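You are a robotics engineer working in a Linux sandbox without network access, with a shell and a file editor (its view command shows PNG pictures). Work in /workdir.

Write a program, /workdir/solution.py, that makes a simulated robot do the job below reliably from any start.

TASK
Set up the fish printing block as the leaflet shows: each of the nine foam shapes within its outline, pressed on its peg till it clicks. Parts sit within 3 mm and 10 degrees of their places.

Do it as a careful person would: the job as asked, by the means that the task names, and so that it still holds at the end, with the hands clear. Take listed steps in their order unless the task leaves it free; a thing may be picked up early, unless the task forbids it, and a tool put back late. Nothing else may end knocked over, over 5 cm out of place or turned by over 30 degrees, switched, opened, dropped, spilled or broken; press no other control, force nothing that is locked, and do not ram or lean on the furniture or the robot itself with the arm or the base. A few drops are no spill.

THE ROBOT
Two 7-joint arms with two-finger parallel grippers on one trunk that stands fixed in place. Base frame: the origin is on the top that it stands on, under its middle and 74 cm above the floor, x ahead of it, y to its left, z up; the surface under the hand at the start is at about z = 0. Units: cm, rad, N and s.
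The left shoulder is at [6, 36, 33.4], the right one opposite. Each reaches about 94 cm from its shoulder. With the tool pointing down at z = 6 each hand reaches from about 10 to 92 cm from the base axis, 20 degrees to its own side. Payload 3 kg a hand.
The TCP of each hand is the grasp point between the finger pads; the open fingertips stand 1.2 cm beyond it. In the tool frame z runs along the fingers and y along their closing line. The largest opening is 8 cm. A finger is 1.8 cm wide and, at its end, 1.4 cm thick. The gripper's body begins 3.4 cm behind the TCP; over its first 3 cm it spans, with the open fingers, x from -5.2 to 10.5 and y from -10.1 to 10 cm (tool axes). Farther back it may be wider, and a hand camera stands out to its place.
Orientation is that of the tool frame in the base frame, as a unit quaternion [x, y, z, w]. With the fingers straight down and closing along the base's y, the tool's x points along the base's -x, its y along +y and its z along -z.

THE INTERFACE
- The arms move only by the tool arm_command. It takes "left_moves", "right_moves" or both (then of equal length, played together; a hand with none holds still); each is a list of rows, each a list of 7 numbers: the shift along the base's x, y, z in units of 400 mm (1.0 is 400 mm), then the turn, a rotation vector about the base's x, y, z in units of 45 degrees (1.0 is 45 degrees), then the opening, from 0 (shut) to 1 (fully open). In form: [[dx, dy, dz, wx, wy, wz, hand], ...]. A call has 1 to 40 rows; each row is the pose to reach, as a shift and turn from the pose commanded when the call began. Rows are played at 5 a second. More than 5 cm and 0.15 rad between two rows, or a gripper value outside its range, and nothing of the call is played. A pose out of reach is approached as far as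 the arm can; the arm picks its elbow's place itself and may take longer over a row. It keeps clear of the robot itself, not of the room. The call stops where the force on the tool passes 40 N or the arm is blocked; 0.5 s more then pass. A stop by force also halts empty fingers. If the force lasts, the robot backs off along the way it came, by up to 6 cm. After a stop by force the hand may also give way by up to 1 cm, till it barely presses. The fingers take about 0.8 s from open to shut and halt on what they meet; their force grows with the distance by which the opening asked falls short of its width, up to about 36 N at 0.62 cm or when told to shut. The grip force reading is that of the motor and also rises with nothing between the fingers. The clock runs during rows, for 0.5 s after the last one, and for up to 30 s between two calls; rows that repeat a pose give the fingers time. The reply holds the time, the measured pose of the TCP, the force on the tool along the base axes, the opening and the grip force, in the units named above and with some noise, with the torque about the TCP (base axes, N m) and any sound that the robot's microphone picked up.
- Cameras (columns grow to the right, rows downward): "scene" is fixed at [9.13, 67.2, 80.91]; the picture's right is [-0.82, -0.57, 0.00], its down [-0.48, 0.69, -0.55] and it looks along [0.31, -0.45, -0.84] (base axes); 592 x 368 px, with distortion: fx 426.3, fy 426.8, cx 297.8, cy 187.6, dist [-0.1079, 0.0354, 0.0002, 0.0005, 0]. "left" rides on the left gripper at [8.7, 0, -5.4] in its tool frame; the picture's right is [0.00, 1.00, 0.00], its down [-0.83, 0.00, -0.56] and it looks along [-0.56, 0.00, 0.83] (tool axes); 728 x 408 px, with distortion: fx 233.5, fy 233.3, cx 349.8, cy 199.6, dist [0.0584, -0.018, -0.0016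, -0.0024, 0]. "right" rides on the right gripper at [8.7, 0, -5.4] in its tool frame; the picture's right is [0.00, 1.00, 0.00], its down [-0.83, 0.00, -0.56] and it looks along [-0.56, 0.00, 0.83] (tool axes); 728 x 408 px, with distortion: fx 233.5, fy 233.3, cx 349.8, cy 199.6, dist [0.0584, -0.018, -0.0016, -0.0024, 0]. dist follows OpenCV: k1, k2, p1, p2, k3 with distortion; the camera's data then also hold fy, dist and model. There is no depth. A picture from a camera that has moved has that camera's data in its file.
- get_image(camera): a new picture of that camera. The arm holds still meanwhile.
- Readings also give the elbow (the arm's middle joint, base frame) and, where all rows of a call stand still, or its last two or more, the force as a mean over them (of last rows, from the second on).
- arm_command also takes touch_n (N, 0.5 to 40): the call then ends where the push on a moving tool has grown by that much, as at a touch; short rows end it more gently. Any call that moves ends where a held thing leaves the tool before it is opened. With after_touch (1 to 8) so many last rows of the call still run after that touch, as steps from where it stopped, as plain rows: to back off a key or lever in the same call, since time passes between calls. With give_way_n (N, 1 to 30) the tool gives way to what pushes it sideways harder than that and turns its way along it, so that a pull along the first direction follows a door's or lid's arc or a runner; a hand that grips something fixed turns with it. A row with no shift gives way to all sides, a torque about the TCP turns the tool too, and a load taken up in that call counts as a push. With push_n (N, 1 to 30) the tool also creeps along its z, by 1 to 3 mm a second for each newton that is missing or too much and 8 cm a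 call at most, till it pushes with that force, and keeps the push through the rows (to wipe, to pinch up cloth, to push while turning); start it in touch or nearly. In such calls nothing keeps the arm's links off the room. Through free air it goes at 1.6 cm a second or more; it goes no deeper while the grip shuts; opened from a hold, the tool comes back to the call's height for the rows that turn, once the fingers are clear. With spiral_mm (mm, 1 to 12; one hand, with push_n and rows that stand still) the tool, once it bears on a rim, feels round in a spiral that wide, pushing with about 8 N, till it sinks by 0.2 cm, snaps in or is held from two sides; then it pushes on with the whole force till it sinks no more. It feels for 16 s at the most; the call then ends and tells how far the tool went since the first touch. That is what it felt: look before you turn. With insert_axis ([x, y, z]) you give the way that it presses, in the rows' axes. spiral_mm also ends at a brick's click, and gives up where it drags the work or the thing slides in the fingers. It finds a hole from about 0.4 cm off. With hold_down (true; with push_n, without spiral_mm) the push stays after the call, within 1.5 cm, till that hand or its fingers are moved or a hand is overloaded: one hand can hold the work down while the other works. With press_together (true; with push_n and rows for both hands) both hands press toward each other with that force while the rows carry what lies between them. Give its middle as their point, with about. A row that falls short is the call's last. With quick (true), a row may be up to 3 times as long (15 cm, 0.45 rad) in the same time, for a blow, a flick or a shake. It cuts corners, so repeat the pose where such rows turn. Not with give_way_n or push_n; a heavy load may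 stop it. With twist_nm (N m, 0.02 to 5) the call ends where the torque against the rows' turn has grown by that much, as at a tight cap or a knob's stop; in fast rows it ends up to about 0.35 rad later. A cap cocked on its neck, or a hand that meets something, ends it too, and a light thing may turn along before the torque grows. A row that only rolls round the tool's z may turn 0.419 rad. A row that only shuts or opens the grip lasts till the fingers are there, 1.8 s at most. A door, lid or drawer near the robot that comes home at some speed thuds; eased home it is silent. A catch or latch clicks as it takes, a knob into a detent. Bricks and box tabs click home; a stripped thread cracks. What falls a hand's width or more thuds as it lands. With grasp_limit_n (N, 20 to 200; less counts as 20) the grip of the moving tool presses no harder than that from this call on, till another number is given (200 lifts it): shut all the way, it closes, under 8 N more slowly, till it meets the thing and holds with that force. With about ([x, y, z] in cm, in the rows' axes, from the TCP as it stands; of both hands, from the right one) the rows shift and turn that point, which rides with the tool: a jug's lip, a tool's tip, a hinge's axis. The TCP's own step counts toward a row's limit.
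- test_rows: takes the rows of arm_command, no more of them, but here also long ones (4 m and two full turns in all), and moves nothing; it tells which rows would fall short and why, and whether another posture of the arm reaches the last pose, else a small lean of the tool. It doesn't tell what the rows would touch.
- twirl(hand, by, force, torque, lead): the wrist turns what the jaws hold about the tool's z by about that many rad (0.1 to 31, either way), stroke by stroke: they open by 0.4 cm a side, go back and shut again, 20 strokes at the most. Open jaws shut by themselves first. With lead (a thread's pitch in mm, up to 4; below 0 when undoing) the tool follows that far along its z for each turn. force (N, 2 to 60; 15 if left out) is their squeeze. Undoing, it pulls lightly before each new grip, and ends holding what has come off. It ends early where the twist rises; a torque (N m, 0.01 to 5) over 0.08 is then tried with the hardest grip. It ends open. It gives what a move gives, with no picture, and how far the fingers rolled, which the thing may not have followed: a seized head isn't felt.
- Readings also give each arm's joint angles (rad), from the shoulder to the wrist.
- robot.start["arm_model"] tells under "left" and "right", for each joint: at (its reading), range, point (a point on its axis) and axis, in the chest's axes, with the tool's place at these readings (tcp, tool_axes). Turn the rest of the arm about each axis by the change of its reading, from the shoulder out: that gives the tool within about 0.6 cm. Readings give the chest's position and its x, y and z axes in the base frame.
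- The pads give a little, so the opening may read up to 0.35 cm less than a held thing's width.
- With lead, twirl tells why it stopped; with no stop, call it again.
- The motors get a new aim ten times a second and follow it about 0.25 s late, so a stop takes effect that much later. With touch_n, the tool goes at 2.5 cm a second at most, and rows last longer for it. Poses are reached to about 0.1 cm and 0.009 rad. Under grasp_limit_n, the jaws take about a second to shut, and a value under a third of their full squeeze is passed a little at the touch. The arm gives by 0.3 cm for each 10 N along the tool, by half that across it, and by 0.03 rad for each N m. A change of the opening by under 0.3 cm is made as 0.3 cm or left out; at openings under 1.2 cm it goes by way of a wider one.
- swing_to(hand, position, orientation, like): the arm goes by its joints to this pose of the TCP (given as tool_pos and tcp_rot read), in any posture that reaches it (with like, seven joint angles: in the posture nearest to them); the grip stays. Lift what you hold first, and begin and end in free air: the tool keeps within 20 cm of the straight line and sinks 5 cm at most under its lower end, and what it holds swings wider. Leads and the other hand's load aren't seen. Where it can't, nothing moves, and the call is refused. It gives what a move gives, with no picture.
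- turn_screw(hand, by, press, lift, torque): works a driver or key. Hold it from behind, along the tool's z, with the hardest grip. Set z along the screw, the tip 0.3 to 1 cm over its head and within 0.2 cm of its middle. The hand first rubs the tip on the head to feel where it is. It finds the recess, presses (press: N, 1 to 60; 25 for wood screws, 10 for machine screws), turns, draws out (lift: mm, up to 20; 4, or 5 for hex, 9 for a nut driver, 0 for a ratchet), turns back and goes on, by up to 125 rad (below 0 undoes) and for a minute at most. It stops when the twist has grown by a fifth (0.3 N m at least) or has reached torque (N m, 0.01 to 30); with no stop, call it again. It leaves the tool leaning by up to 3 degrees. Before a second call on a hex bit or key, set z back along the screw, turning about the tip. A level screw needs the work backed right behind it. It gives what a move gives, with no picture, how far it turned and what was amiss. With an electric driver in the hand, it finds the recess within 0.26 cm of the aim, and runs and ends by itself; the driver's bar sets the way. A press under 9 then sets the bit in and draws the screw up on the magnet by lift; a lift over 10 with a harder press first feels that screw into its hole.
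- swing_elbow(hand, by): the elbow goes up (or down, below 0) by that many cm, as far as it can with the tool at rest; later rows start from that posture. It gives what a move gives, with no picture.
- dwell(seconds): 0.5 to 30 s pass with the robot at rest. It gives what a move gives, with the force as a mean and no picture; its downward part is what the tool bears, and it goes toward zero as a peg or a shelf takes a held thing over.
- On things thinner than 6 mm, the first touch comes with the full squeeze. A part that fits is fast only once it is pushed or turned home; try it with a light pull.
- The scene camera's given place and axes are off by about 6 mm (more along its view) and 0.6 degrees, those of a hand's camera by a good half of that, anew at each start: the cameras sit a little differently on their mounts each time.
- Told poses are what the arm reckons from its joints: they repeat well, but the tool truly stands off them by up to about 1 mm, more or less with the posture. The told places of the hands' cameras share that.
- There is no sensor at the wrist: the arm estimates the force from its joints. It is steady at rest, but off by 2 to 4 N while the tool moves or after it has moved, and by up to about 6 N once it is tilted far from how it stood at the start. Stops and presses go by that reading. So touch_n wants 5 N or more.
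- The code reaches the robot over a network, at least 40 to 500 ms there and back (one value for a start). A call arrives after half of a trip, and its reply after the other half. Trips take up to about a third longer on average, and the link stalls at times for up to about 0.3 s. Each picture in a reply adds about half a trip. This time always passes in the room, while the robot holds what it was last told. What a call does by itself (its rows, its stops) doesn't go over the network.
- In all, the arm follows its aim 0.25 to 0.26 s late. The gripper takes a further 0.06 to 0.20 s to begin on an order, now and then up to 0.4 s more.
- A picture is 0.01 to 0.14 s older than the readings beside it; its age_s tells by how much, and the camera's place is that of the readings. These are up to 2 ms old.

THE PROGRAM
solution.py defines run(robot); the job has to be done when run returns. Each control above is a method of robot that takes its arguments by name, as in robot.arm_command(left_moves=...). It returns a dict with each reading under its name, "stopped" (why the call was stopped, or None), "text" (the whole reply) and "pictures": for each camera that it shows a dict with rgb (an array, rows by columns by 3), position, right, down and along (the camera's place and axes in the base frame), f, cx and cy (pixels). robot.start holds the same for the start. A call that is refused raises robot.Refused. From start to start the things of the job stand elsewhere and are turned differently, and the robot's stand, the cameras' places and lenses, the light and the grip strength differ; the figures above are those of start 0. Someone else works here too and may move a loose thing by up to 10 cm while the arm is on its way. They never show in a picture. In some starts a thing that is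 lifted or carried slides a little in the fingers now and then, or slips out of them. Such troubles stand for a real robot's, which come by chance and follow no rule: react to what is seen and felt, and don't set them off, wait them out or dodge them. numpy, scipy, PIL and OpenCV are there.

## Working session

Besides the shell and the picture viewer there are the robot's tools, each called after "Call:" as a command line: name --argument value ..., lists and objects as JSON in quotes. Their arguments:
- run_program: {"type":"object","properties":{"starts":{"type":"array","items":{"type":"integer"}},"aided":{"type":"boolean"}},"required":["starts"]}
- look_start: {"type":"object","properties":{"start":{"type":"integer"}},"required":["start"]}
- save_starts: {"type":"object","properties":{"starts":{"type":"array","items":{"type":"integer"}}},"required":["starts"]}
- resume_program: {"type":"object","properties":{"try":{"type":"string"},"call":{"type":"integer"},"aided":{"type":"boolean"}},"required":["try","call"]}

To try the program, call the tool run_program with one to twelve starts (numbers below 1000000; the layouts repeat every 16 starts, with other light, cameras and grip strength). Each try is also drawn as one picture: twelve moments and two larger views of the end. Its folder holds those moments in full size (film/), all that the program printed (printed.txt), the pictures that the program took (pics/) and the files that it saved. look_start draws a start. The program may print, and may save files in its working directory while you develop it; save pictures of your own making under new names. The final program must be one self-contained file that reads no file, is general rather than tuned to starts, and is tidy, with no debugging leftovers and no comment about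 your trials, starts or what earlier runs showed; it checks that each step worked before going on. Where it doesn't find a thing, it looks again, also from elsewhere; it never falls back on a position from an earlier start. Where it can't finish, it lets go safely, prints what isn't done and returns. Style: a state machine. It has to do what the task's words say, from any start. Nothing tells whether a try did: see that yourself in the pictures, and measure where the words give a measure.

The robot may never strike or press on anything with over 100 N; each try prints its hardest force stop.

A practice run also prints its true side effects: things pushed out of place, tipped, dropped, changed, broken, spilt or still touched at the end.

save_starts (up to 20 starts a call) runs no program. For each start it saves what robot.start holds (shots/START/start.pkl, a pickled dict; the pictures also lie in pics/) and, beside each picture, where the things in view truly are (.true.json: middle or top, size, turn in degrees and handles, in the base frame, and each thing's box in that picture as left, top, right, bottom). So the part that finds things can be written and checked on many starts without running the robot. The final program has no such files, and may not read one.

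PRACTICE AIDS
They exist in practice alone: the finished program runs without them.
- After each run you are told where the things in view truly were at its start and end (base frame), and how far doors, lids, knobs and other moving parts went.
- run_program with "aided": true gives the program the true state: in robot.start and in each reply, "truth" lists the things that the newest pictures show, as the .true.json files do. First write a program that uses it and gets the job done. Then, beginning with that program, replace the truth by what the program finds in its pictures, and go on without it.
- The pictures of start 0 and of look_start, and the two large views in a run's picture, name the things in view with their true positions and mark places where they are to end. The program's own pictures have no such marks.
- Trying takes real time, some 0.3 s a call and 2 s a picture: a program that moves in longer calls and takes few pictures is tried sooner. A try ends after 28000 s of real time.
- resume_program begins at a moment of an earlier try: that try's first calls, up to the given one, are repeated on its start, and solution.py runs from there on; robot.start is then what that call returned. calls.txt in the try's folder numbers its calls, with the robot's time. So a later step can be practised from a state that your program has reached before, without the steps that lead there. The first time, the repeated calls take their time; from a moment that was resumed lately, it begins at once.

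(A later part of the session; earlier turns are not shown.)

```bash
cd /workdir/dev; sed -n 1,330p p5_job.py
```

```text
# ---------------------------------------------------------------------------------------------
# The job
# ---------------------------------------------------------------------------------------------

# How far a fit may shift (x, y, z) and turn (about x, y, z) a pose.
LYING = (1.0, 1.0, 0, 0, 0, 0.2)
FREE = (0.3, 0.3, 0.3, 0.1, 0.1, 0.1)
BLOCK_DRIFT = (0.5, 0.5, 0.05, 0.001, 0.001, 0.02)
BLOCK_UNKNOWN = (1.0, 1.0, 1.0, 0.01, 0.01, 0.05)

# Views of a thing: distance, yaw and tilt in degrees. Views of the table: spot (y is outward), distance, tilt.
CALIBRATION_VIEWS = [(21, 0, 34), (17, -60, 10), (17, 60, 10), (16, 0, 0)]
EXAMINING_VIEWS = [(22, 0, 34), (21, -80, 0), (21, 80, 0), (21, 180, 0), (21, 0, 0), (24, -130, 10), (24, 130, 10)]
SURVEY_VIEWS = [((48, 14), 50, 0), ((28, 18), 48, 34)]
FURTHER_VIEWS = [((45, 35), 45, 15), ((25, 0), 42, 34), ((52, 0), 45, 10), ((30, 45), 42, 34), ((62, 38), 40, 20)]

CARRY_HEIGHT = BOARD_HEIGHT + THICKNESS + 1.3
SWING_HEIGHT = 11.5
NUDGES = [(0, 0), (0, 0), (0.14, 0), (-0.14, 0), (0, 0.14), (0, -0.14)]
PRESS_FORCE = 30.0
MOST_EFFORT = 16


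class Job:
    """A state machine: each state is a method that returns the next state."""

    def __init__(self, robot):
        self.link = Link(robot)
        self.arms = [Arm(self.link, side) for side in ("left", "right")]
        self.table = Table(self.arms)
        self.views = {arm: [] for arm in self.arms}
        self.to_do = list(PLACES)
        self.pressed = []
        self.effort = 0
        self.inspections = 0
        self.plan = None
        self.held = None
        self.goal = None
        self.nudges = []

    def run(self):
        state = self.clear_hands
        while state:
            self.state_name = state.__name__  # DEV
            self.note(state.__name__)  # DEV
            try:
                state = state()
            except Setback as setback:
                self.note(f"Setback in {state.__name__}: {setback}")
                self.effort += 1
                state = self.recover if self.effort < 2 * MOST_EFFORT and state != self.finish else None
        missing = [place.shape.name for place in PLACES if place not in self.table.covered]
        self.note("Not done: " + ", ".join(missing) if missing else "All nine shapes are pressed home.")

    def note(self, text):
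        print(f"{self.link.readings['t']:6.1f} s  {text}")

    @property
    def place(self):
        return self.to_do[0]

    @property
    def held_part(self):
        return Part(self.plan.part.shape, self.arm.pose @ self.held, sure=False)

    # Moving about

    @staticmethod
    def checked(reply):
        if reply["stopped"]:
            raise Setback(reply["stopped"])
        return reply

    def reach(self, tool, **options):
        """Moves in a straight line, and makes sure that the tool arrives."""
        self.checked(self.arm.move(tool, **options))
        if not self.arm.is_at(tool):
            raise Setback("the arm fell short")

    def swing(self, end):
        """Swings to a posture in short legs. Gives whether the robot took the last one."""
        legs = int(np.max(np.abs(end - self.arm.joints) / (1.2, 1.0, 1.2, 1.0, 1.2, 1.2, 2.5))) + 1
        for joints in np.linspace(self.arm.joints, end, legs + 1)[1:]:
            try:
                taken = self.checked(self.arm.swing(joints))
            except Refusal:
                taken = None
        return taken is not None

    def travel(self, goal):
        for roundabout in (False, True, True):
            route = self.table.route(self.arm, goal, roundabout)
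            if route and all(self.swing(end) for end in route):
                return
        raise Setback("no free way")

    def travel_over(self, stance, move):
        """Goes above a stance, and keeps in mind if it cannot."""
        try:
            move(stance.above)
        except Setback:
            if self.held is None or self.arm.opening > 1.0:
                self.arm.unreached.append(stance.tool)
            raise

    def level_way(self, goal, height):
        """Poses for a level carry at that height to under a posture's pose, or None if the way is not free."""
        arm = self.arm
        way = np.linspace(arm.joints, goal, 121)
        poses = arm.chain.forward(way)[0]
        poses[:, :2, 3] += np.linspace(arm.pose[:2, 3] - poses[0, :2, 3], np.zeros(2), len(way))
        poses[:, 2, 3] = height
        postures = [arm.chain.follow(joints, pose) for joints, pose in zip(way[::6], poses[::6])]
        if any(joints is None for joints in postures) or np.ptp(poses[:, 2, :3], axis=0).max() > 0.25:
            return None
        clearances = self.table.clearance(arm, np.array(postures))
        if clearances.min() < min(2.0, clearances[0] - 0.3, clearances[-1] - 0.3):
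            return None
        steps = [max(np.linalg.norm(b[:3, 3] - a[:3, 3]) / 3.0, np.linalg.norm(turn_of(inverse(a) @ b)) / 0.1)
                 for a, b in zip(poses, poses[1:])]
        return poses[np.r_[np.searchsorted(np.cumsum(steps), np.arange(1, sum(steps))) + 1, len(way) - 1]]

    def lift(self):
        """Raises the held part just clear of all that is on the table."""
        part = self.held_part
        tops = [top + 1.0 for _, top in self.table.loose_prisms()]
        self.checked(self.arm.rise(max([self.table.level + CARRY_HEIGHT] + tops) - part.shape.lowest(part.pose)))

    def glide(self, goal):
        """Carries a part low and level to under a posture's pose where the way allows it; else swings there."""
        arm = self.arm
        rows = self.level_way(goal, arm.pose[2, 3])
        if rows is not None:
            for stretch in np.array_split(rows, len(rows) // 22 + 1):
                self.checked(arm.play([arm.twist_to(pose) for pose in stretch]))
                if not arm.is_at(stretch[-1], 1.0, 0.05):
                    break
            if arm.is_at(rows[-1]) and np.abs(arm.joints - goal).max() < 0.8:
                return
        self.note("no glide" if rows is None else "glide fell short")  # DEV
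        self.checked(arm.rise(SWING_HEIGHT - arm.pose[2, 3]))
        self.travel(goal)

    def park(self):
        if np.abs(self.arm.joints - self.arm.rest).max() > 0.3:
            self.travel(self.arm.rest)

    def use(self, arm):
        if arm is not self.arm:
            self.park()
            self.arm = arm
        if self.table.block is not None:
            self.table.block[2, 3] = arm.level + BOARD_HEIGHT

    def arms_for(self, point):
        """The arms that may go to look at a point, the better one first."""
        if self.held is not None:
            return [self.arm]
        return sorted(self.arms, key=lambda arm: abs(np.linalg.norm(point[:2] - arm.chain.shoulder[:2]) - 48)
                      - 15 * (arm is self.arm))

    # Looking

    def look_at(self, point, distance, yaw=0, tilt=34):
        """A picture of a point from about the given side, or None if the arm cannot look there."""
        away = unit(np.r_[point[:2] - self.arm.chain.shoulder[:2], 0])
        for shift, turn in ((0, 0), (0, 25), (0, -25), (4, 0), (-4, 0), (4, 30), (4, -30), (8, 0), (-8, 0), (14, 0)):
            tool = viewing_pose(point + shift * away, distance, np.radians(yaw + turn), np.radians(tilt))
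            stance = self.table.stance(self.arm, tool)
            if stance and stance.cost < 2.5 and self.table.route(self.arm, stance.joints):
                self.travel_over(stance, self.travel)
                return self.arm.look()
        return None

    def overview(self, spot, distance, tilt):
        return self.look_at(np.array([spot[0], spot[1] * self.arm.outward, 0.0]), distance, tilt=tilt)

    def track_block(self, view):
        """The block's pose if it shows near where it was, else None."""
        marks = BlockMarks(self.table.covered)
        pose = marks.track(view, self.table.block, BLOCK_DRIFT)
        return marks.track(view, marks.search(view, self.table.block, 1.5)[1], BLOCK_DRIFT) if pose is None else pose

    def lock_on_block(self, view, rough):
        """The block's pose from a rough one that may be a half turn off, or None."""
        marks = BlockMarks(self.table.covered)
        _, pose = max((marks.search(view, rough @ flat_pose(yaw=turn), 2.0) for turn in (0, np.pi)),
                      key=lambda result: result[0])
        return marks.track(view, pose, BLOCK_DRIFT if self.arm.calibrated else BLOCK_UNKNOWN)

    def measure_held(self, view):
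        """Measures how the part sits in the hand. Gives whether it shows there."""
        part = self.held_part
        share, pose = best_fit([view], part.shape, [raised(part.pose, -slide) for slide in (0, 0.3, 0.6)], FREE)
        self.note(f"held: share {share:.2f} {(inverse(part.pose) @ pose)[:3, 3].round(2)} {np.degrees(turn_of(inverse(part.pose) @ pose)).round(1)}")  # DEV
        if share > 0.4:
            self.held = inverse(self.arm.pose) @ pose
        return share > 0.4

    def sits_well(self):
        return poses_agree(self.plan.part.shape.turned_like(self.held, inverse(self.plan.grip.tool)),
                           inverse(self.plan.grip.tool), 0.9, 0.2)

    def off_place(self, pose, place):
        """A shape's pose as seen from its place on the block."""
        return place.shape.turned_like(inverse(self.table.block @ place.pose) @ pose, np.eye(4))

    def is_on_peg(self, pose, place):
        off = self.off_place(pose, place)
        return np.linalg.norm(off[:2, 3]) < 0.35 and off[2, 3] < PEG_HEIGHT - 0.15 and np.linalg.norm(turn_of(off)) < 0.2

    # States: getting ready

    def clear_hands(self):
        for arm in self.arms:
            arm.move(raised(flat_pose(-3) @ arm.pose, max(LEAFLET_HEIGHT + 11 - arm.pose[2, 3], 0)))
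        return self.survey

    def survey(self):
        for viewpoints in [SURVEY_VIEWS] + [[viewpoint] for viewpoint in FURTHER_VIEWS]:
            for arm in self.arms[::-1]:
                self.use(arm)
                self.views[arm] += filter(None, (self.overview(*viewpoint) for viewpoint in viewpoints))
            views = [view for arm in self.arms[::-1] for view in self.views[arm]]
            self.table.leaflet = find_leaflet([view for view in views if view.pose[0, 2] > 0.3])
            block = next((pose for pose in map(find_block, views[::-1]) if pose is not None), None)
            if self.table.leaflet is not None and block is not None:
                self.table.block = block
                for arm in self.arms:
                    arm.table_tint = np.mean([view.table_tint for view in self.views[arm]], axis=0)
                return self.calibrate
        self.note("The block or the leaflet was not found.")
        return self.finish

    def calibrate(self):
        """Fits a hand camera's mount to pictures of the block from several sides."""
        arm = next((arm for arm in [self.arm] + self.arms if not arm.calibrated), None)
        if arm is None:
            return self.choose
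        self.use(arm)
        views, poses = [], []
        for count, viewpoint in enumerate(CALIBRATION_VIEWS, 1):
            view = self.look_at(self.table.block[:3, 3], *viewpoint)
            pose = self.lock_on_block(view, self.table.block) if view else None
            if pose is not None:
                views.append(view)
                poses.append(pose)
            if len(views) < count - 1:
                raise Setback("the block does not show where it was")
        mount, block, misfit = calibrate(views, poses, BlockMarks(), arm.mount)
        self.note(f"mount {(inverse(arm.mount) @ mount)[:3, 3].round(2)} level {block[2, 3] - BOARD_HEIGHT:.2f} misfit {misfit:.2f} views {len(views)}")  # DEV
        if misfit > 0.7:
            raise Setback("the pictures of the block do not agree")
        arm.mount, arm.level, arm.calibrated, self.table.block = mount, block[2, 3] - BOARD_HEIGHT, True, block
        for view in self.views[arm] + views:
            view.pose = view.tool @ mount
            self.table.observe(view)
        return self.calibrate

    def locate(self):
        """Finds the block anew, from far and then from near."""
        last = self.table.block[:3, 3]
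        for arm in self.arms_for(last):
            self.use(arm)
            for shift, distance in (((0, 0), 38), ((0, 12), 46), ((0, -12), 46), ((8, 0), 50)):
                far = self.look_at(last + (*shift, 0), distance)
                rough = find_block(far) if far else None
                near = self.look_at(rough[:3, 3], *CALIBRATION_VIEWS[0]) if rough is not None else None
                pose = self.lock_on_block(near, raised(rough, arm.level)) if near else None
                if pose is None:
                    continue
                self.note(f"block found {(inverse(self.table.block) @ pose)[:3, 3].round(2)}")  # DEV
                self.table.block = flat_pose(*pose[:2, 3], arm.level + BOARD_HEIGHT, yaw_of(pose))
                if self.held is not None:
                    return self.lay_aside
                for view in (far, near) if arm.calibrated else ():
                    self.table.observe(view)
                return self.calibrate
        raise Setback("the block is nowhere to be seen")

    # States: fetching a part

    def choose(self):
        if not self.to_do:
            return self.inspect
        self.effort += 1
        if self.effort > MOST_EFFORT:
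            return self.leave_out
        parts = [part for part in self.table.loose if part.shape is self.place.shape]
        if not parts:
            return self.search
        if not all(part.sure for part in parts):
            return self.examine
        if any(self.is_on_peg(part.pose, self.place) for part in parts):
            return self.return_to_peg
        self.plan = self.table.plan_for(parts, self.place)
        if self.plan is None:
            for part in parts:
                part.sure = False
            raise Setback(f"no way to take the {self.place.shape.name}")
        self.note(f"{self.plan.part.shape.name}: {self.plan.arm.side} aside {self.plan.aside} at {self.plan.part.pose[:3, 3].round(1)} grip {self.plan.grip.cost:.1f} leans {np.arctan2(-self.plan.pick.tool[2, 0], -self.plan.pick.tool[2, 2]):.2f} {np.arctan2(-self.plan.put.tool[2, 0], -self.plan.put.tool[2, 2]):.2f}")  # DEV
        return self.approach

    def search(self):
        for viewpoints in (SURVEY_VIEWS[::-1], FURTHER_VIEWS):
            for arm in sorted(self.arms, key=lambda arm: arm is not self.arm):
                self.use(arm)
                for view in filter(None, (self.overview(*viewpoint) for viewpoint in viewpoints)):
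                    self.table.observe(view)
                    if any(part.shape is self.place.shape for part in self.table.loose):
                        return self.choose
        self.effort += MOST_EFFORT // 2
        raise Setback(f"the {self.place.shape.name} is nowhere to be seen")

    def examine(self):
        """Looks at a part from several sides to learn how it lies."""
        shape = self.place.shape
        part = next(part for part in self.table.loose if part.shape is shape and not part.sure)
        views, patches = [], []
        for arm, viewpoint in product(self.arms_for(part.middle), EXAMINING_VIEWS):
            if len(views) < 4 - (arm is not self.arm):
                self.use(arm)
                view = self.look_at(part.middle, *viewpoint)
                for patch, _ in sorted(self.table.patches(view, shape) if view else [],
                                       key=lambda found: np.linalg.norm(found[0].middle - view.project(part.middle)))[:1]:
                    if np.linalg.norm(patch.middle - view.project(part.middle)) < 5 * view.scale_at(part.middle):
                        views.append(view)
```

```bash
cd /workdir/dev; sed -n 331,600p p5_job.py
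```

```text
                        patches.append(patch)
        self.table.loose.remove(part)
        if len(views) < 2:
            raise Setback(f"the {shape.name} is no longer where it was")
        share, pose = fit_tumbled(views, shape, patches)
        self.note(f"examined: views {len(views)} share {share:.2f} at {carry(pose, shape.middle).round(2)} tilt {np.degrees(tilt_of(pose)):.0f} low {shape.lowest(pose):.2f}")  # DEV
        if share < 0.3:
            raise Setback(f"it does not show how the {shape.name} lies")
        resting = shape.settled(pose, self.table.level)
        self.table.loose.append(Part(shape, resting if poses_agree(pose, resting, 0.3, 0.07) else pose))
        return self.choose

    def approach(self):
        """Goes above the part and measures once more where it lies."""
        plan, table, shape = self.plan, self.table, self.plan.part.shape
        self.use(plan.arm)
        self.travel_over(plan.pick, self.travel)
        if self.arm.opening < plan.opening - 0.3:
            self.arm.set_opening(FULL_OPENING)
        view = self.arm.look()
        table.loose.remove(plan.part)
        table.observe(view)
        part = min((part for part in table.loose if part.shape is shape), key=plan.part.distance, default=None)
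        if part is None or part.distance(plan.part) > 3.0:
            self.note(f"The {shape.name} is no longer where it was.")
            return self.choose
        if plan.part.upright and abs(plan.part.pose[2, 3] - table.level) < 0.4:
            starts = [flat_pose(*pose[:2, 3], table.level, yaw_of(pose)) for pose in (part.pose, plan.part.pose)]
            share, pose = best_fit([view], shape, starts, LYING)
            part.sure = share > 0.55
        else:
            share, pose = fit_edges([view], shape, plan.part.pose, FREE)
            part.sure = share > 0.3 and poses_agree(pose, plan.part.pose, 0.8, 0.25)
            pose = plan.part.pose
        part.sure &= socket_doubt(view, shape, pose) < 0.6
        self.note(f"lying: sure {part.sure} share {share:.2f} socket {socket_doubt(view, shape, pose):.2f}")  # DEV
        if not part.sure:
            return self.choose
        part.pose = shape.turned_like(pose, plan.pick.tool @ inverse(plan.grip.tool))
        tool = part.pose @ plan.grip.tool
        plan.opening, room = table.opening_for(part, plan.grip, tool)
        joints = self.arm.chain.follow(plan.pick.joints, tool)
        if not poses_agree(tool, plan.pick.tool, 2.0, 0.3) or room < 0.1 or joints is None or table.clearance(self.arm, joints) < 0:
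            return self.choose
        plan.part, plan.pick.tool = part, tool
        return self.grasp

    def grasp(self):
        arm, plan = self.arm, self.plan
        top = carry(plan.part.pose, plan.part.shape.corners)[:, 2].max()
        arm.asked_opening = plan.opening
        self.reach(raised(plan.pick.tool, max(top + 3.0 - plan.pick.tool[2, 3], 3.0)))
        plan.part.sure = False
        self.reach(plan.pick.tool, step=0.8, touch_n=10)
        arm.set_opening(0.0)
        if not (plan.grip.width - 0.5 if plan.grip.firm else 1.2) < arm.opening < plan.grip.width + 0.5:
            raise Setback(f"the fingers shut to {arm.opening:.1f} cm, not {plan.grip.width:.1f}")
        self.held = inverse(arm.pose) @ plan.part.pose
        self.table.loose.remove(plan.part)
        self.nudges = list(NUDGES)
        return self.carry

    def carry(self):
        self.lift()
        self.travel_over(self.plan.put, self.glide)
        return self.set_down if self.plan.aside else self.align

    def set_down(self):
        arm, tool = self.arm, self.plan.put.tool
        for _ in range(3):
            if arm.pose[2, 3] > tool[2, 3] + 0.8 and arm.opening > 1.0:
                arm.move(tool, step=0.5, touch_n=7)
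        return self.let_go

    def let_go(self):
        part = self.held_part
        self.arm.set_opening(min(self.arm.opening + 1.0, FULL_OPENING))
        self.held = None
        part.pose = part.shape.settled(part.pose, self.table.level)
        part.sure = part.upright
        self.table.loose.append(part)
        self.checked(self.arm.rise(PICK_HOVER))
        return self.choose

    # States: fitting a part

    def tool_over_peg(self, height):
        return raised(self.goal, height) @ inverse(self.held)

    def align(self):
        """Brings the socket over the peg, by pictures that show both the part and the block."""
        arm = self.arm
        for _ in range(4):
            view = arm.look()
            if not self.measure_held(view) or not self.sits_well():
                raise Setback("the part has slid too far in the fingers")
            block = self.track_block(view)
            if block is None:
                self.note("The block is no longer where it was.")
                self.checked(arm.rise(SWING_HEIGHT - arm.pose[2, 3]))
                return self.locate
            self.note(f"block moved {(inverse(self.table.block) @ block)[:3, 3].round(2)}")  # DEV
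            self.table.block = flat_pose(*block[:3, 3], yaw_of(block))
            self.goal = self.place.shape.turned_like(self.table.block @ self.place.pose, self.held_part.pose)
            tool = self.tool_over_peg(THICKNESS + 0.5)
            if arm.is_at(raised(tool, 0.5), 0.7, 0.04):
                return self.lower
            self.reach(raised(tool, 0.5))
        raise Setback("the part does not come to rest over its peg")

    def lower(self):
        arm = self.arm
        nudge = flat_pose(*arm.pose[:2, :2] @ self.nudges.pop(0))
        self.reach(nudge @ self.tool_over_peg(THICKNESS + 0.5))
        self.reach(nudge @ self.tool_over_peg(PEG_HEIGHT + 0.4), step=0.5)
        self.checked(arm.move(nudge @ self.tool_over_peg(RELEASE_HEIGHT), step=0.15))
        gap = self.held_part.pose[2, 3] - self.goal[2, 3]
        self.note(f"lowered {(inverse(self.goal) @ self.held_part.pose)[:3, 3].round(2)} push {arm.push:.1f}")  # DEV
        if gap > PEG_HEIGHT - 0.08:
            if not self.nudges:
                raise Setback("the part does not go on its peg")
            self.reach(raised(arm.pose, THICKNESS + 1.0 - gap), step=1.0)
            return self.align
        arm.set_opening(arm.opening + RELEASE_OPENING)
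        self.table.loose.append(self.held_part)
        self.held = None
        self.reach(raised(arm.pose, 2.0), step=1.0)
        arm.asked_opening = FULL_OPENING
        self.reach(raised(arm.pose, 4.0))
        return self.check_seat

    def return_to_peg(self):
        """Goes above a part that already sits on its peg."""
        options = [(cost, arm, put) for arm, grip in product(self.arms, firm_grips(self.place.shape))
                   for cost, put in self.table.puts(arm, self.place, grip)]
        if not options:
            raise Setback("no way to the peg")
        _, arm, put = min(options, key=lambda option: option[0] + (option[1] is not self.arm))
        self.use(arm)
        self.travel_over(put, self.travel)
        arm.set_opening(FULL_OPENING)
        return self.check_seat

    def check_seat(self):
        view, place = self.arm.look(), self.place
        seat = self.table.block @ place.pose
        part = min((part for part in self.table.loose if part.shape is place.shape), key=Part(place.shape, seat).distance)
        part.sure = False
        block = self.track_block(view)
        if block is None:
            raise Setback("the block is no longer where it was")
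        self.table.block = flat_pose(*block[:3, 3], yaw_of(block))
        self.goal = self.table.block @ place.pose
        share, pose = best_fit([view], place.shape, [raised(self.goal, z) for z in (0.1, 0.5, PEG_HEIGHT)], FREE)
        off = self.off_place(pose, place)  # DEV
        self.note(f"seat: share {share:.2f} {off[:3, 3].round(2)} {np.degrees(turn_of(off)).round(1)}")  # DEV
        if share < 0.3 or not self.is_on_peg(pose, place):
            raise Setback("the part is not on its peg")
        self.plan = Plan(self.arm, part, None, 0.0, None, None)
        return self.press

    def press(self):
        """Presses on the part's top with shut fingers, step by step, till it clicks."""
        arm = self.arm
        top = tool_pose(self.goal[:3, 3] + (0, 0, THICKNESS + FINGER_REACH), yaw_of(arm.pose @ DOWN))
        arm.asked_opening = 0.0
        self.reach(raised(top, 2.0), step=0.7)
        heard = [arm.move(top, step=0.3, touch_n=10).get("heard")]
        if arm.pose[2, 3] - top[2, 3] > PEG_HEIGHT - 0.08:
            raise Setback("the part stands on top of its peg")
        for _ in range(14):
            if any(heard) or arm.push > PRESS_FORCE or self.link.readings["stopped"] and len(heard) > 1:
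                break
            heard.append(arm.play([np.array([0, 0, -0.16, 0, 0, 0])]).get("heard"))
        height = arm.pose[2, 3] - top[2, 3]
        self.note(f"pressed: {heard[-1]} push {arm.push:.1f} height {height:.2f}")  # DEV
        arm.move(raised(arm.pose, 1.5), step=0.5)
        arm.asked_opening = FULL_OPENING
        arm.rise(top[2, 3] + PUT_HOVER - arm.pose[2, 3])
        pressed_before = self.place in self.pressed
        self.pressed.append(self.place)
        if height > 0.3 or not (any(heard) or pressed_before):
            raise Setback("the part has not clicked home")
        self.table.loose.remove(self.plan.part)
        self.table.covered.append(self.to_do.pop(0))
        self.effort = 0
        return self.choose

    # States: setbacks and the end

    def recover(self):
        """Gets the hand out into the open, with the part if it still has it."""
        arm = self.arm
        if self.held is not None and arm.opening > 1.0:
            return self.lay_aside
        if arm.asked_opening == 0 and arm.opening > 1.0:
            arm.set_opening(min(arm.opening + RELEASE_OPENING, FULL_OPENING))
        self.held = None
        arm.rise(max(SWING_HEIGHT + 3 - arm.pose[2, 3], 1.0))
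        arm.set_opening(FULL_OPENING)
        if self.table.block is None:
            return self.survey if self.effort < MOST_EFFORT else self.finish
        if arm.calibrated:
            self.table.observe(arm.look())
        return self.locate if self.effort < MOST_EFFORT else self.leave_out

    def lay_aside(self):
        """Takes the held part to the bare table; failing that, lowers it where it is."""
        arm, plan = self.arm, self.plan
        self.effort += 1
        if self.effort <= MOST_EFFORT + 2:
            grip = Grip(inverse(self.held), arm.opening, 0.0)
            put = self.table.put_aside(arm, plan.part, grip, arm.joints, self.place)
            if put:
                plan.put, plan.aside = put, True
                return self.carry
        arm.move(raised(arm.pose, self.table.level - plan.part.shape.lowest(self.held_part.pose)), step=0.5, touch_n=7)
        return self.let_go

    def leave_out(self):
        if not self.to_do or not all(arm.calibrated for arm in self.arms):
            return self.finish
        self.note(f"The {self.to_do.pop(0).shape.name} is left out.")
        self.effort = 0
        return self.choose

    def inspect(self):
        """Looks over the block; a shape that is not in its outline is taken up again."""
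        self.inspections += 1
        view = self.look_at(self.table.block[:3, 3], 24)
        block = self.track_block(view) if view else None
        if block is None:
            if self.inspections > 3:
                return self.finish
            raise Setback("the block is no longer where it was")
        self.table.block = flat_pose(*block[:3, 3], yaw_of(block))
        for place in list(self.table.covered):
            share, pose = fit_edges([view], place.shape, self.table.block @ place.pose, LYING)
            off = self.off_place(pose, place)  # DEV
            self.note(f"{place.shape.name}: share {share:.2f} {off[:2, 3].round(2)} {np.degrees(yaw_of(off)):.1f}")  # DEV
            if share < 0.25 or not self.is_on_peg(pose, place):
                self.note(f"The {place.shape.name} does not show in its outline.")
                self.table.covered.remove(place)
        if self.inspections < 3:
            self.to_do = [place for place in PLACES if place not in self.table.covered]
            self.table.observe(view)
        return self.choose if self.to_do else self.finish

    def finish(self):
        self.park()


def run(robot):
    Job(robot).run()
```

```bash
cd /workdir/dev; for f in rec.py data.py t8.py exlib.py show.py replay.py ed.py; do echo "=== $f"; cat $f; done
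```

```text
=== rec.py
import pickle, copy, numpy as np
class Rec:
    """Wraps the robot, records everything."""
    def __init__(s, robot, verbose=False):
        s.r = robot; s.start = robot.start; s.Refused = robot.Refused; s.log = []; s.verbose = verbose; s.job = None; s.snaps = {}; s.hook = None
    def snap(s, side):
        J = s.job
        if J is None: return None
        import main as m
        a = next(a for a in J.arms if a.side == side); T = J.table
        return copy.deepcopy(dict(state=getattr(J, 'state_name', ''), side=side, tool=a.pose, joints=a.joints, opening=a.opening, mount=a.mount, tint=a.table_tint, level=a.level, held=J.held, goal=J.goal,
            block=T.block, leaflet=T.leaflet, covered=[m.PLACES.index(p) for p in T.covered], place=m.PLACES.index(J.to_do[0]) if J.to_do else None,
            loose=[(m.SHAPES.index(p.shape), p.pose, p.sure) for p in T.loose], t=J.link.readings['t']))
    def __getattr__(s, name):
        def f(**kw):
            if s.hook: s.hook(name, kw)
            try: r = getattr(s.r, name)(**kw)
            except s.Refused as e:
                print('   REFUSED', name, e); s.log.append((name, kw, str(e))); raise
            s.log.append((name, kw, r)); i = len(s.log) - 1
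            if name == 'get_image':
                if kw['camera'] != 'scene': s.snaps[i] = s.snap(kw['camera'])
                print('   pic', i)
            elif name != 'test_rows':
                h = kw.get('hand') or ('left' if 'left_moves' in kw else 'right')
                extra = {k: (v[:70] if isinstance(v, str) else v) for k, v in r.items() if k not in s.start and 'allow' not in k and 'mean force' not in k}
                if s.verbose or extra: print('  ', i, name[:5], h[0], 't', r['t'], r[h + '_tool_pos'], 'F', r[h + '_ft_force'], 'op', r[h + '_opening'], r[h + '_grip_force'], extra or '')
            return r
        return f
    def save(s):
        pickle.dump((s.start, s.log), open('log.pkl', 'wb')); pickle.dump(s.snaps, open('snaps.pkl', 'wb'))
=== data.py
import pickle,numpy as np,sys,glob,cv2,os
np.set_printoptions(precision=2,suppress=True,linewidth=200)
sys.path.insert(0,'/workdir/dev')
import main as m
from replay import crop,dots,sheet
NAMES={'fish head':m.HEAD,'fish tail':m.TAIL,'yellow stripe':m.YELLOW,'red stripe':m.RED,'green stripe':m.GREEN,'small fin':m.SMALL_FIN,'large fin':m.LARGE_FIN,'bubble':m.BUBBLE}
class Run:
    def __init__(s,name):
        s.dir=glob.glob(f'/workdir/runs/{name}')[0]; s.name=s.dir.split('/')[-1]
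        s.start,s.log=pickle.load(open(s.dir+'/log.pkl','rb')); s.snaps=pickle.load(open(s.dir+'/snaps.pkl','rb'))
    def view(s,i):
        S=s.snaps[i]; return m.View(s.log[i][2]['pictures'][S['side']],S['mount'],S['tint'])
    def shape(s,i): return m.PLACES[s.snaps[i]['place']].shape
    def truth(s,i,shape=None,near=None):
        ts=[t for t in s.log[i][2].get('truth',[]) if (NAMES.get(t['name']) is shape if shape else t['name']=='printing block')]
        near=s.snaps[i]['tool'][:3,3] if near is None else near
        return min(ts,key=lambda t:np.linalg.norm(t['centre']-near),default=None)
    def holds(s):
        out=[]
        for i,S in s.snaps.items():
            if S['held'] is None or S['opening']<1: continue
            if S['state']=='grasp': out.append([])
            if out: out[-1].append(i)
        return out
def mid(sh): return np.r_[(sh.outline.max(0)+sh.outline.min(0))/2,0.85]
def tw(p): return np.r_[p[:3,3],np.degrees(m.turn_of(p))]
=== t8.py
from t4 import *
class R: pass
def world(s):
    st,pics,tr=load(s); r=R(); r.start=st; link=Link(r); arms=[Arm(link,h) for h in ('left','right')]; T=Table(arms)
    for a in arms:
        link.readings[a.side+'_joint angles']=a.rest; link.readings[a.side+'_tool_pos']=a.chain.forward(a.rest)[0][:3,3]
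    L=[t for t in tr if 'leaflet' in t['name']][0]; T.leaflet=flat_pose(*L['centre'][:2],0,np.radians(L['yaw']+90))@flat_pose(-19.3/2)
    B=[t for t in tr if t['name']=='printing block'][0]; T.block=flat_pose(*B['centre'][:2],2.6,np.radians(B['yaw']))
    T.loose=[Part(NAMES[t['name']],shape_pose(t)) for t in tr if t['name'] in NAMES]
    return link,T
if __name__=='__main__':
  for s in range(16,32):
    link,T=world(s); t0=time.time(); print('---',s)
    for pl in PLACES:
        part=[p for p in T.loose if p.shape is pl.shape][0]
        t1=time.time(); c,p=T.direct_plan(part,pl,T.arms); t1=time.time()-t1
        if c>2.5:
            t2=time.time(); c2,p2=T.aside_plan(part,pl); t2=time.time()-t2
            print('  ',pl.shape.name,part.pose[:2,3].round(),'%.1f'%c,'%.1fs'%t1,(p.arm.side,p.pick.joints.round(1),p.put.joints.round(1),T.clearance(p.arm,p.pick.joints).round(1)) if p else '')
            print('          aside %.1f %.1fs'%(c2,t2),(p2.arm.side,np.degrees(tilt_of(p2.grip.tool@DOWN)).round(),p2.pick.joints.round(1),p2.put.tool[:2,3].round(),T.clearance(p2.arm,p2.pick.joints).round(1)) if p2 else '')
            p=p or p2
        if p:
            a=p.arm; out=[]
            for q in (p.pick.above,p.put.above,a.rest):
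                t2=time.time(); r=T.route(a,q); out.append(None if r is None else len(r)); link.readings[a.side+'_joint angles']=q
            if None in out: print('     ROUTE',pl.shape.name,out)
        T.loose.remove(part); T.covered.append(pl)
    print('   %.1fs'%(time.time()-t0))
=== exlib.py
from main import *
from rec import Rec
np.set_printoptions(suppress=True,linewidth=170,precision=3)
def sw(a,T):
    q=a.chain.postures(T)[0]; r=a.swing(T,q)
    if abs(a.joints-q).max()>0.1: print('posture differs',q,a.joints)
    return r
def setup(robot,hands=('left','right')):
    link=Link(robot); arms={h:Arm(link,h) for h in ('left','right')}
    for h,a in arms.items():
        a.move(flat_pose(-5,0,8)@a.pose); sw(a,tool_pose([35,50 if h=='left' else -50,30]))
    marks=BlockMarks()
    for h in hands:
        a=arms[h]; sg=1 if h=='left' else -1
        sw(a,viewing_pose([28,18*sg,0],48)); v=a.look(); a.table_tint=v.table_tint; b=find_block(v); views=[];poses=[]
        for dist,yaw,tilt in ((21,0,34),(16,-60,10),(16,60,10),(15,0,0)):
            sw(a,viewing_pose(b[:3,3],dist,np.radians(yaw),np.radians(tilt))); v=a.look()
            b=max([marks.search(v,b@flat_pose(yaw=y),1.5,0.06) for y in ((0,) if views else (0,np.pi))],key=lambda x:x[0])[1]
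            views.append(v); poses.append(marks.track(v,b,[1,1,1,.01,.01,.05]))
        a.mount,a.block,e=calibrate(views,poses,marks); print(h,'mount',a.mount[:3,3],np.degrees(turn_of(a.mount)),'block',a.block[:3,3],np.degrees(yaw_of(a.block)),e)
        sw(a,tool_pose([35,50*sg,30]))
    return link,arms
def tw(T): return np.r_[T[:3,3],np.degrees(turn_of(T))].round(2)
def grip_pose(g,depth,flip):
    return flat_pose(yaw=np.radians(g[0]))@flat_pose(0,g[1],THICKNESS-depth+FINGER_REACH,-np.pi/2+np.pi*flip)@DOWN
def settle(a,T,tol=0.025,n=5):
    for i in range(n):
        if np.linalg.norm((T-a.pose)[:2,3])<tol: break
        a.move(T)
    print('settled',i,(T-a.pose)[:3,3])
=== show.py
import sys,pickle,cv2,numpy as np
# show.py run idx[:cx,cy,half] ...
run=sys.argv[1]
import glob
run=glob.glob(f'/workdir/runs/{run}*')[0]
start,log=pickle.load(open(run+'/log.pkl','rb'))
ims=[]
for a in sys.argv[2:]:
    i,*crop=a.split(':'); p=list(log[int(i)][2]['pictures'].values())[0]; im=p['rgb'][:,:,::-1].copy()
    if crop:
        cx,cy,h=map(float,crop[0].split(',')); S=240/h
        im=cv2.warpAffine(im,np.array([[S,0,240-S*cx],[0,S,180-S*cy]]),(480,360),flags=cv2.INTER_CUBIC)
    else: im=cv2.copyMakeBorder(cv2.resize(im,(480,269),interpolation=cv2.INTER_AREA),0,91 if any(':' in x for x in sys.argv[2:]) else 0,0,0,0)
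    im=cv2.convertScaleAbs(im,alpha=min(2,110/im[:269].mean())); im=cv2.rotate(im,cv2.ROTATE_180); cv2.putText(im,i,(4,16),0,0.6,(0,255,255),2); ims.append(im)
n=min(3,len(ims))
while len(ims)%n: ims.append(ims[0]*0)
cv2.imwrite('/workdir/pics/a.png',np.vstack([np.hstack(ims[k:k+n]) for k in range(0,len(ims),n)]))
=== replay.py
import sys,pickle,glob,numpy as np,cv2
sys.path.insert(0,'/workdir/dev')
class End(BaseException): pass
class Replay:
    class Refused(Exception): pass
    def __init__(s,run):
        s.dir=glob.glob(f'/workdir/runs/{run}')[0]
        s.start,s.log=pickle.load(open(s.dir+'/log.pkl','rb')); s.i=0
    def __getattr__(s,name):
        def f(**kw):
            if s.i>=len(s.log): raise End()
            n,k,r=s.log[s.i]
            if n!=name: print('diverged at',s.i,n,name); raise End()
            s.i+=1
            if isinstance(r,str): raise s.Refused(r)
            return r
        return f
def crop(view,c,half,S=None,size=(480,360)):
    S=size[0]/2/half
    M=np.array([[-S,0,size[0]/2+S*c[0]],[0,-S,size[1]/2+S*c[1]]])
    im=np.uint8(np.clip(view.rgb[:,:,::-1]*min(2,110/view.rgb.mean()),0,255))
    return cv2.warpAffine(im,M,size,flags=cv2.INTER_CUBIC),lambda p:(np.asarray(p)@M[:,:2].T+M[:,2])
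def dots(im,pts,col,r=1):
    for p in pts: cv2.circle(im,(int(round(p[0]*16)),int(round(p[1]*16))),r*16,col,-1,cv2.LINE_AA,4)
def sheet(ims,n=3,path='/workdir/pics/a.png'):
    ims=list(ims); n=min(n,len(ims))
    while len(ims)%n: ims.append(ims[0]*0)
    cv2.imwrite(path,np.vstack([np.hstack(ims[k:k+n]) for k in range(0,len(ims),n)]))
=== ed.py
def edit(path, *pairs):
    s=open(path).read()
    for a,b in pairs:
        if isinstance(a,tuple):
            i=s.index(a[0]); j=s.index(a[1],i) if a[1] else len(s); s=s[:i]+b+s[j:]
        else:
            assert s.count(a)==1,(a,s.count(a)); s=s.replace(a,b)
    open(path,'w').write(s)
```

```bash
cd /workdir/dev; cat t4.py; ls ../runs; ls ../shots; cat slides.py; cat t13.py
```

```text
import pickle,glob,sys,time
sys.path.insert(0,'/workdir/dev')
from exlib import *
NAMES={'fish head':HEAD,'fish tail':TAIL,'yellow stripe':YELLOW,'red stripe':RED,'green stripe':GREEN,'small fin':SMALL_FIN,'large fin':LARGE_FIN,'bubble':BUBBLE}
def load(s):
    st,log=pickle.load(open(glob.glob(f'/workdir/runs/01[12]_start{s}')[0]+'/log.pkl','rb'))
    pics=[list(e[2]['pictures'].values())[0] for e in log if e[0]=='get_image']
    tr=[]
    for r in [st]+[e[2] for e in log]:
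        for t in r.get('truth',[]):
            if not any(t['name']==u['name'] and np.linalg.norm(np.subtract(t['centre'],u['centre']))<1 for u in tr): tr.append(t)
    return st,pics,tr
def shape_pose(t):
    sh=NAMES[t['name']]; mid=(sh.outline.max(0)+sh.outline.min(0))/2
    return flat_pose(*t['centre'][:2],0,np.radians(t['yaw']))@flat_pose(*-mid)
if __name__=='__main__':
  for s in range(16,32):
    st,pics,tr=load(s)
    vs=[View(p) for p in pics]
    L=[t for t in tr if 'leaflet' in t['name']][0]; LT=flat_pose(*L['centre'][:2],0,np.radians(L['yaw']+90))@flat_pose(-19.3/2)
    t0=time.time(); sc,p=find_leaflet([vs[0],vs[2]]); dt=time.time()-t0
    B=[t for t in tr if t['name']=='printing block'][0]; BT=flat_pose(*B['centre'][:2],2.6,np.radians(B['yaw']))
    bs=[find_block(v) for v in vs]
    print(s,'leaf %.2f'%sc,tw(inverse(LT)@p)[[0,1,5]],'%.1fs'%dt,'block',[None if b is None else (round(np.linalg.norm((b-BT)[:2,3]),1),round(np.degrees(wrap(yaw_of(b)-yaw_of(BT),np.pi)))) for b in bs],'tint',[v.table_tint.round(2).tolist() for v in vs[::2]])
002_start3
003_start3
004_start2
005_start2
006_start2
007_start2
008_start2
009_start2
010_start2
011_start16
011_start17
011_start18
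011_start19
011_start20
011_start21
011_start22
011_start23
012_start24
012_start25
012_start26
012_start27
012_start28
012_start29
012_start30
012_start31
013_start2
013_start3
014_start2
015_start2
015_start3
015_start4
015_start5
0
1
10
11
12
13
14
15
2
3
4
5
6
7
8
9
import pickle,numpy as np,sys,glob
np.set_printoptions(precision=2,suppress=True,linewidth=200)
import main as m
from t4 import NAMES
for run in sys.argv[1:]:
  for d in sorted(glob.glob(f'/workdir/runs/{run}*')):
    s,l=pickle.load(open(d+'/log.pkl','rb')); sn=pickle.load(open(d+'/snaps.pkl','rb')); print(d)
    last=None
    for i,S in sn.items():
        if S['held'] is None or S['opening']<1: last=None; continue
        sh=m.PLACES[S['place']].shape
        ts=[t for t in l[i][2].get('truth',[]) if NAMES.get(t['name']) is sh]
        if not ts: continue
        t=min(ts,key=lambda t:np.linalg.norm(t['centre']-S['tool'][:3,3]))
        c=m.carry(m.inverse(S['tool']),t['centre']); yaw=m.wrap(np.radians(t['yaw'])-m.yaw_of(S['tool']))
        cur=np.r_[c,np.degrees(yaw),t['tilt']]
        if S['state']!='grasp' and last is not None and (np.abs(cur-last)>[.2,.2,.2,3,3]).any(): print('  ',i,S['state'],sh.name,last,'->',cur)
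        last=cur
import pickle,numpy as np,sys,glob
np.set_printoptions(precision=2,suppress=True,linewidth=200)
import main as m
class R: pass
rows=[]
for run in sorted(glob.glob('/workdir/runs/01[1-9]*/log.pkl')+glob.glob('/workdir/runs/0[2-9]*/log.pkl')):
    s,l=pickle.load(open(run,'rb'))
    if 'arm_model' not in s: continue
    r0=R(); r0.start=s; link=m.Link(r0); arms={h:m.Arm(link,h) for h in ('left','right')}
    seen=set()
    for i,(n,k,r) in enumerate(l):
        if n=='swing_to' and 'like' in k:
            a=arms[k['hand']]; o=arms['left' if a.side=='right' else 'right']
            way=np.linspace(a.joints,k['like'],12); b=a.chain.balls(way)
            g1=m.ball_gap(b[:,m.LOWER_ARM],m.RADII[m.LOWER_ARM],o.chain.balls(o.joints),m.RADII).min()
            g2=m.ball_gap(b[:,m.WRIST_AND_HAND],m.RADII[m.WRIST_AND_HAND],b[:,m.UPPER_ARM],m.RADII[m.UPPER_ARM]).min()
            g3=m.ball_gap(b[:,m.LOWER_ARM],m.RADII[m.LOWER_ARM],m.STAND_BALLS[:,:3],m.STAND_BALLS[:,3]).min()
            key=tuple(np.round(k['like'],1))
            if key not in seen: rows.append((isinstance(r,str),run[14:25],i,a.side,g1,g2,g3,a.joints,np.array(k['like']),a.pose[:3,3],np.array(k['position'])))
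            seen.add(key)
        if not isinstance(r,str): link.readings.update(r)
print(len(rows))
def show(x): print(x[0],x[1],x[2],x[3],'%.1f %.1f %.1f'%x[4:7],*x[7:])
for x in rows:
    if x[0]: show(x)
ok=[x for x in rows if not x[0]]
for c in (4,5,6):
    print('--')
    for x in sorted(ok,key=lambda x:x[c])[:5]: show(x)
print('--')
for x in sorted(ok,key=lambda x:x[8][5])[:8]: show(x)
```

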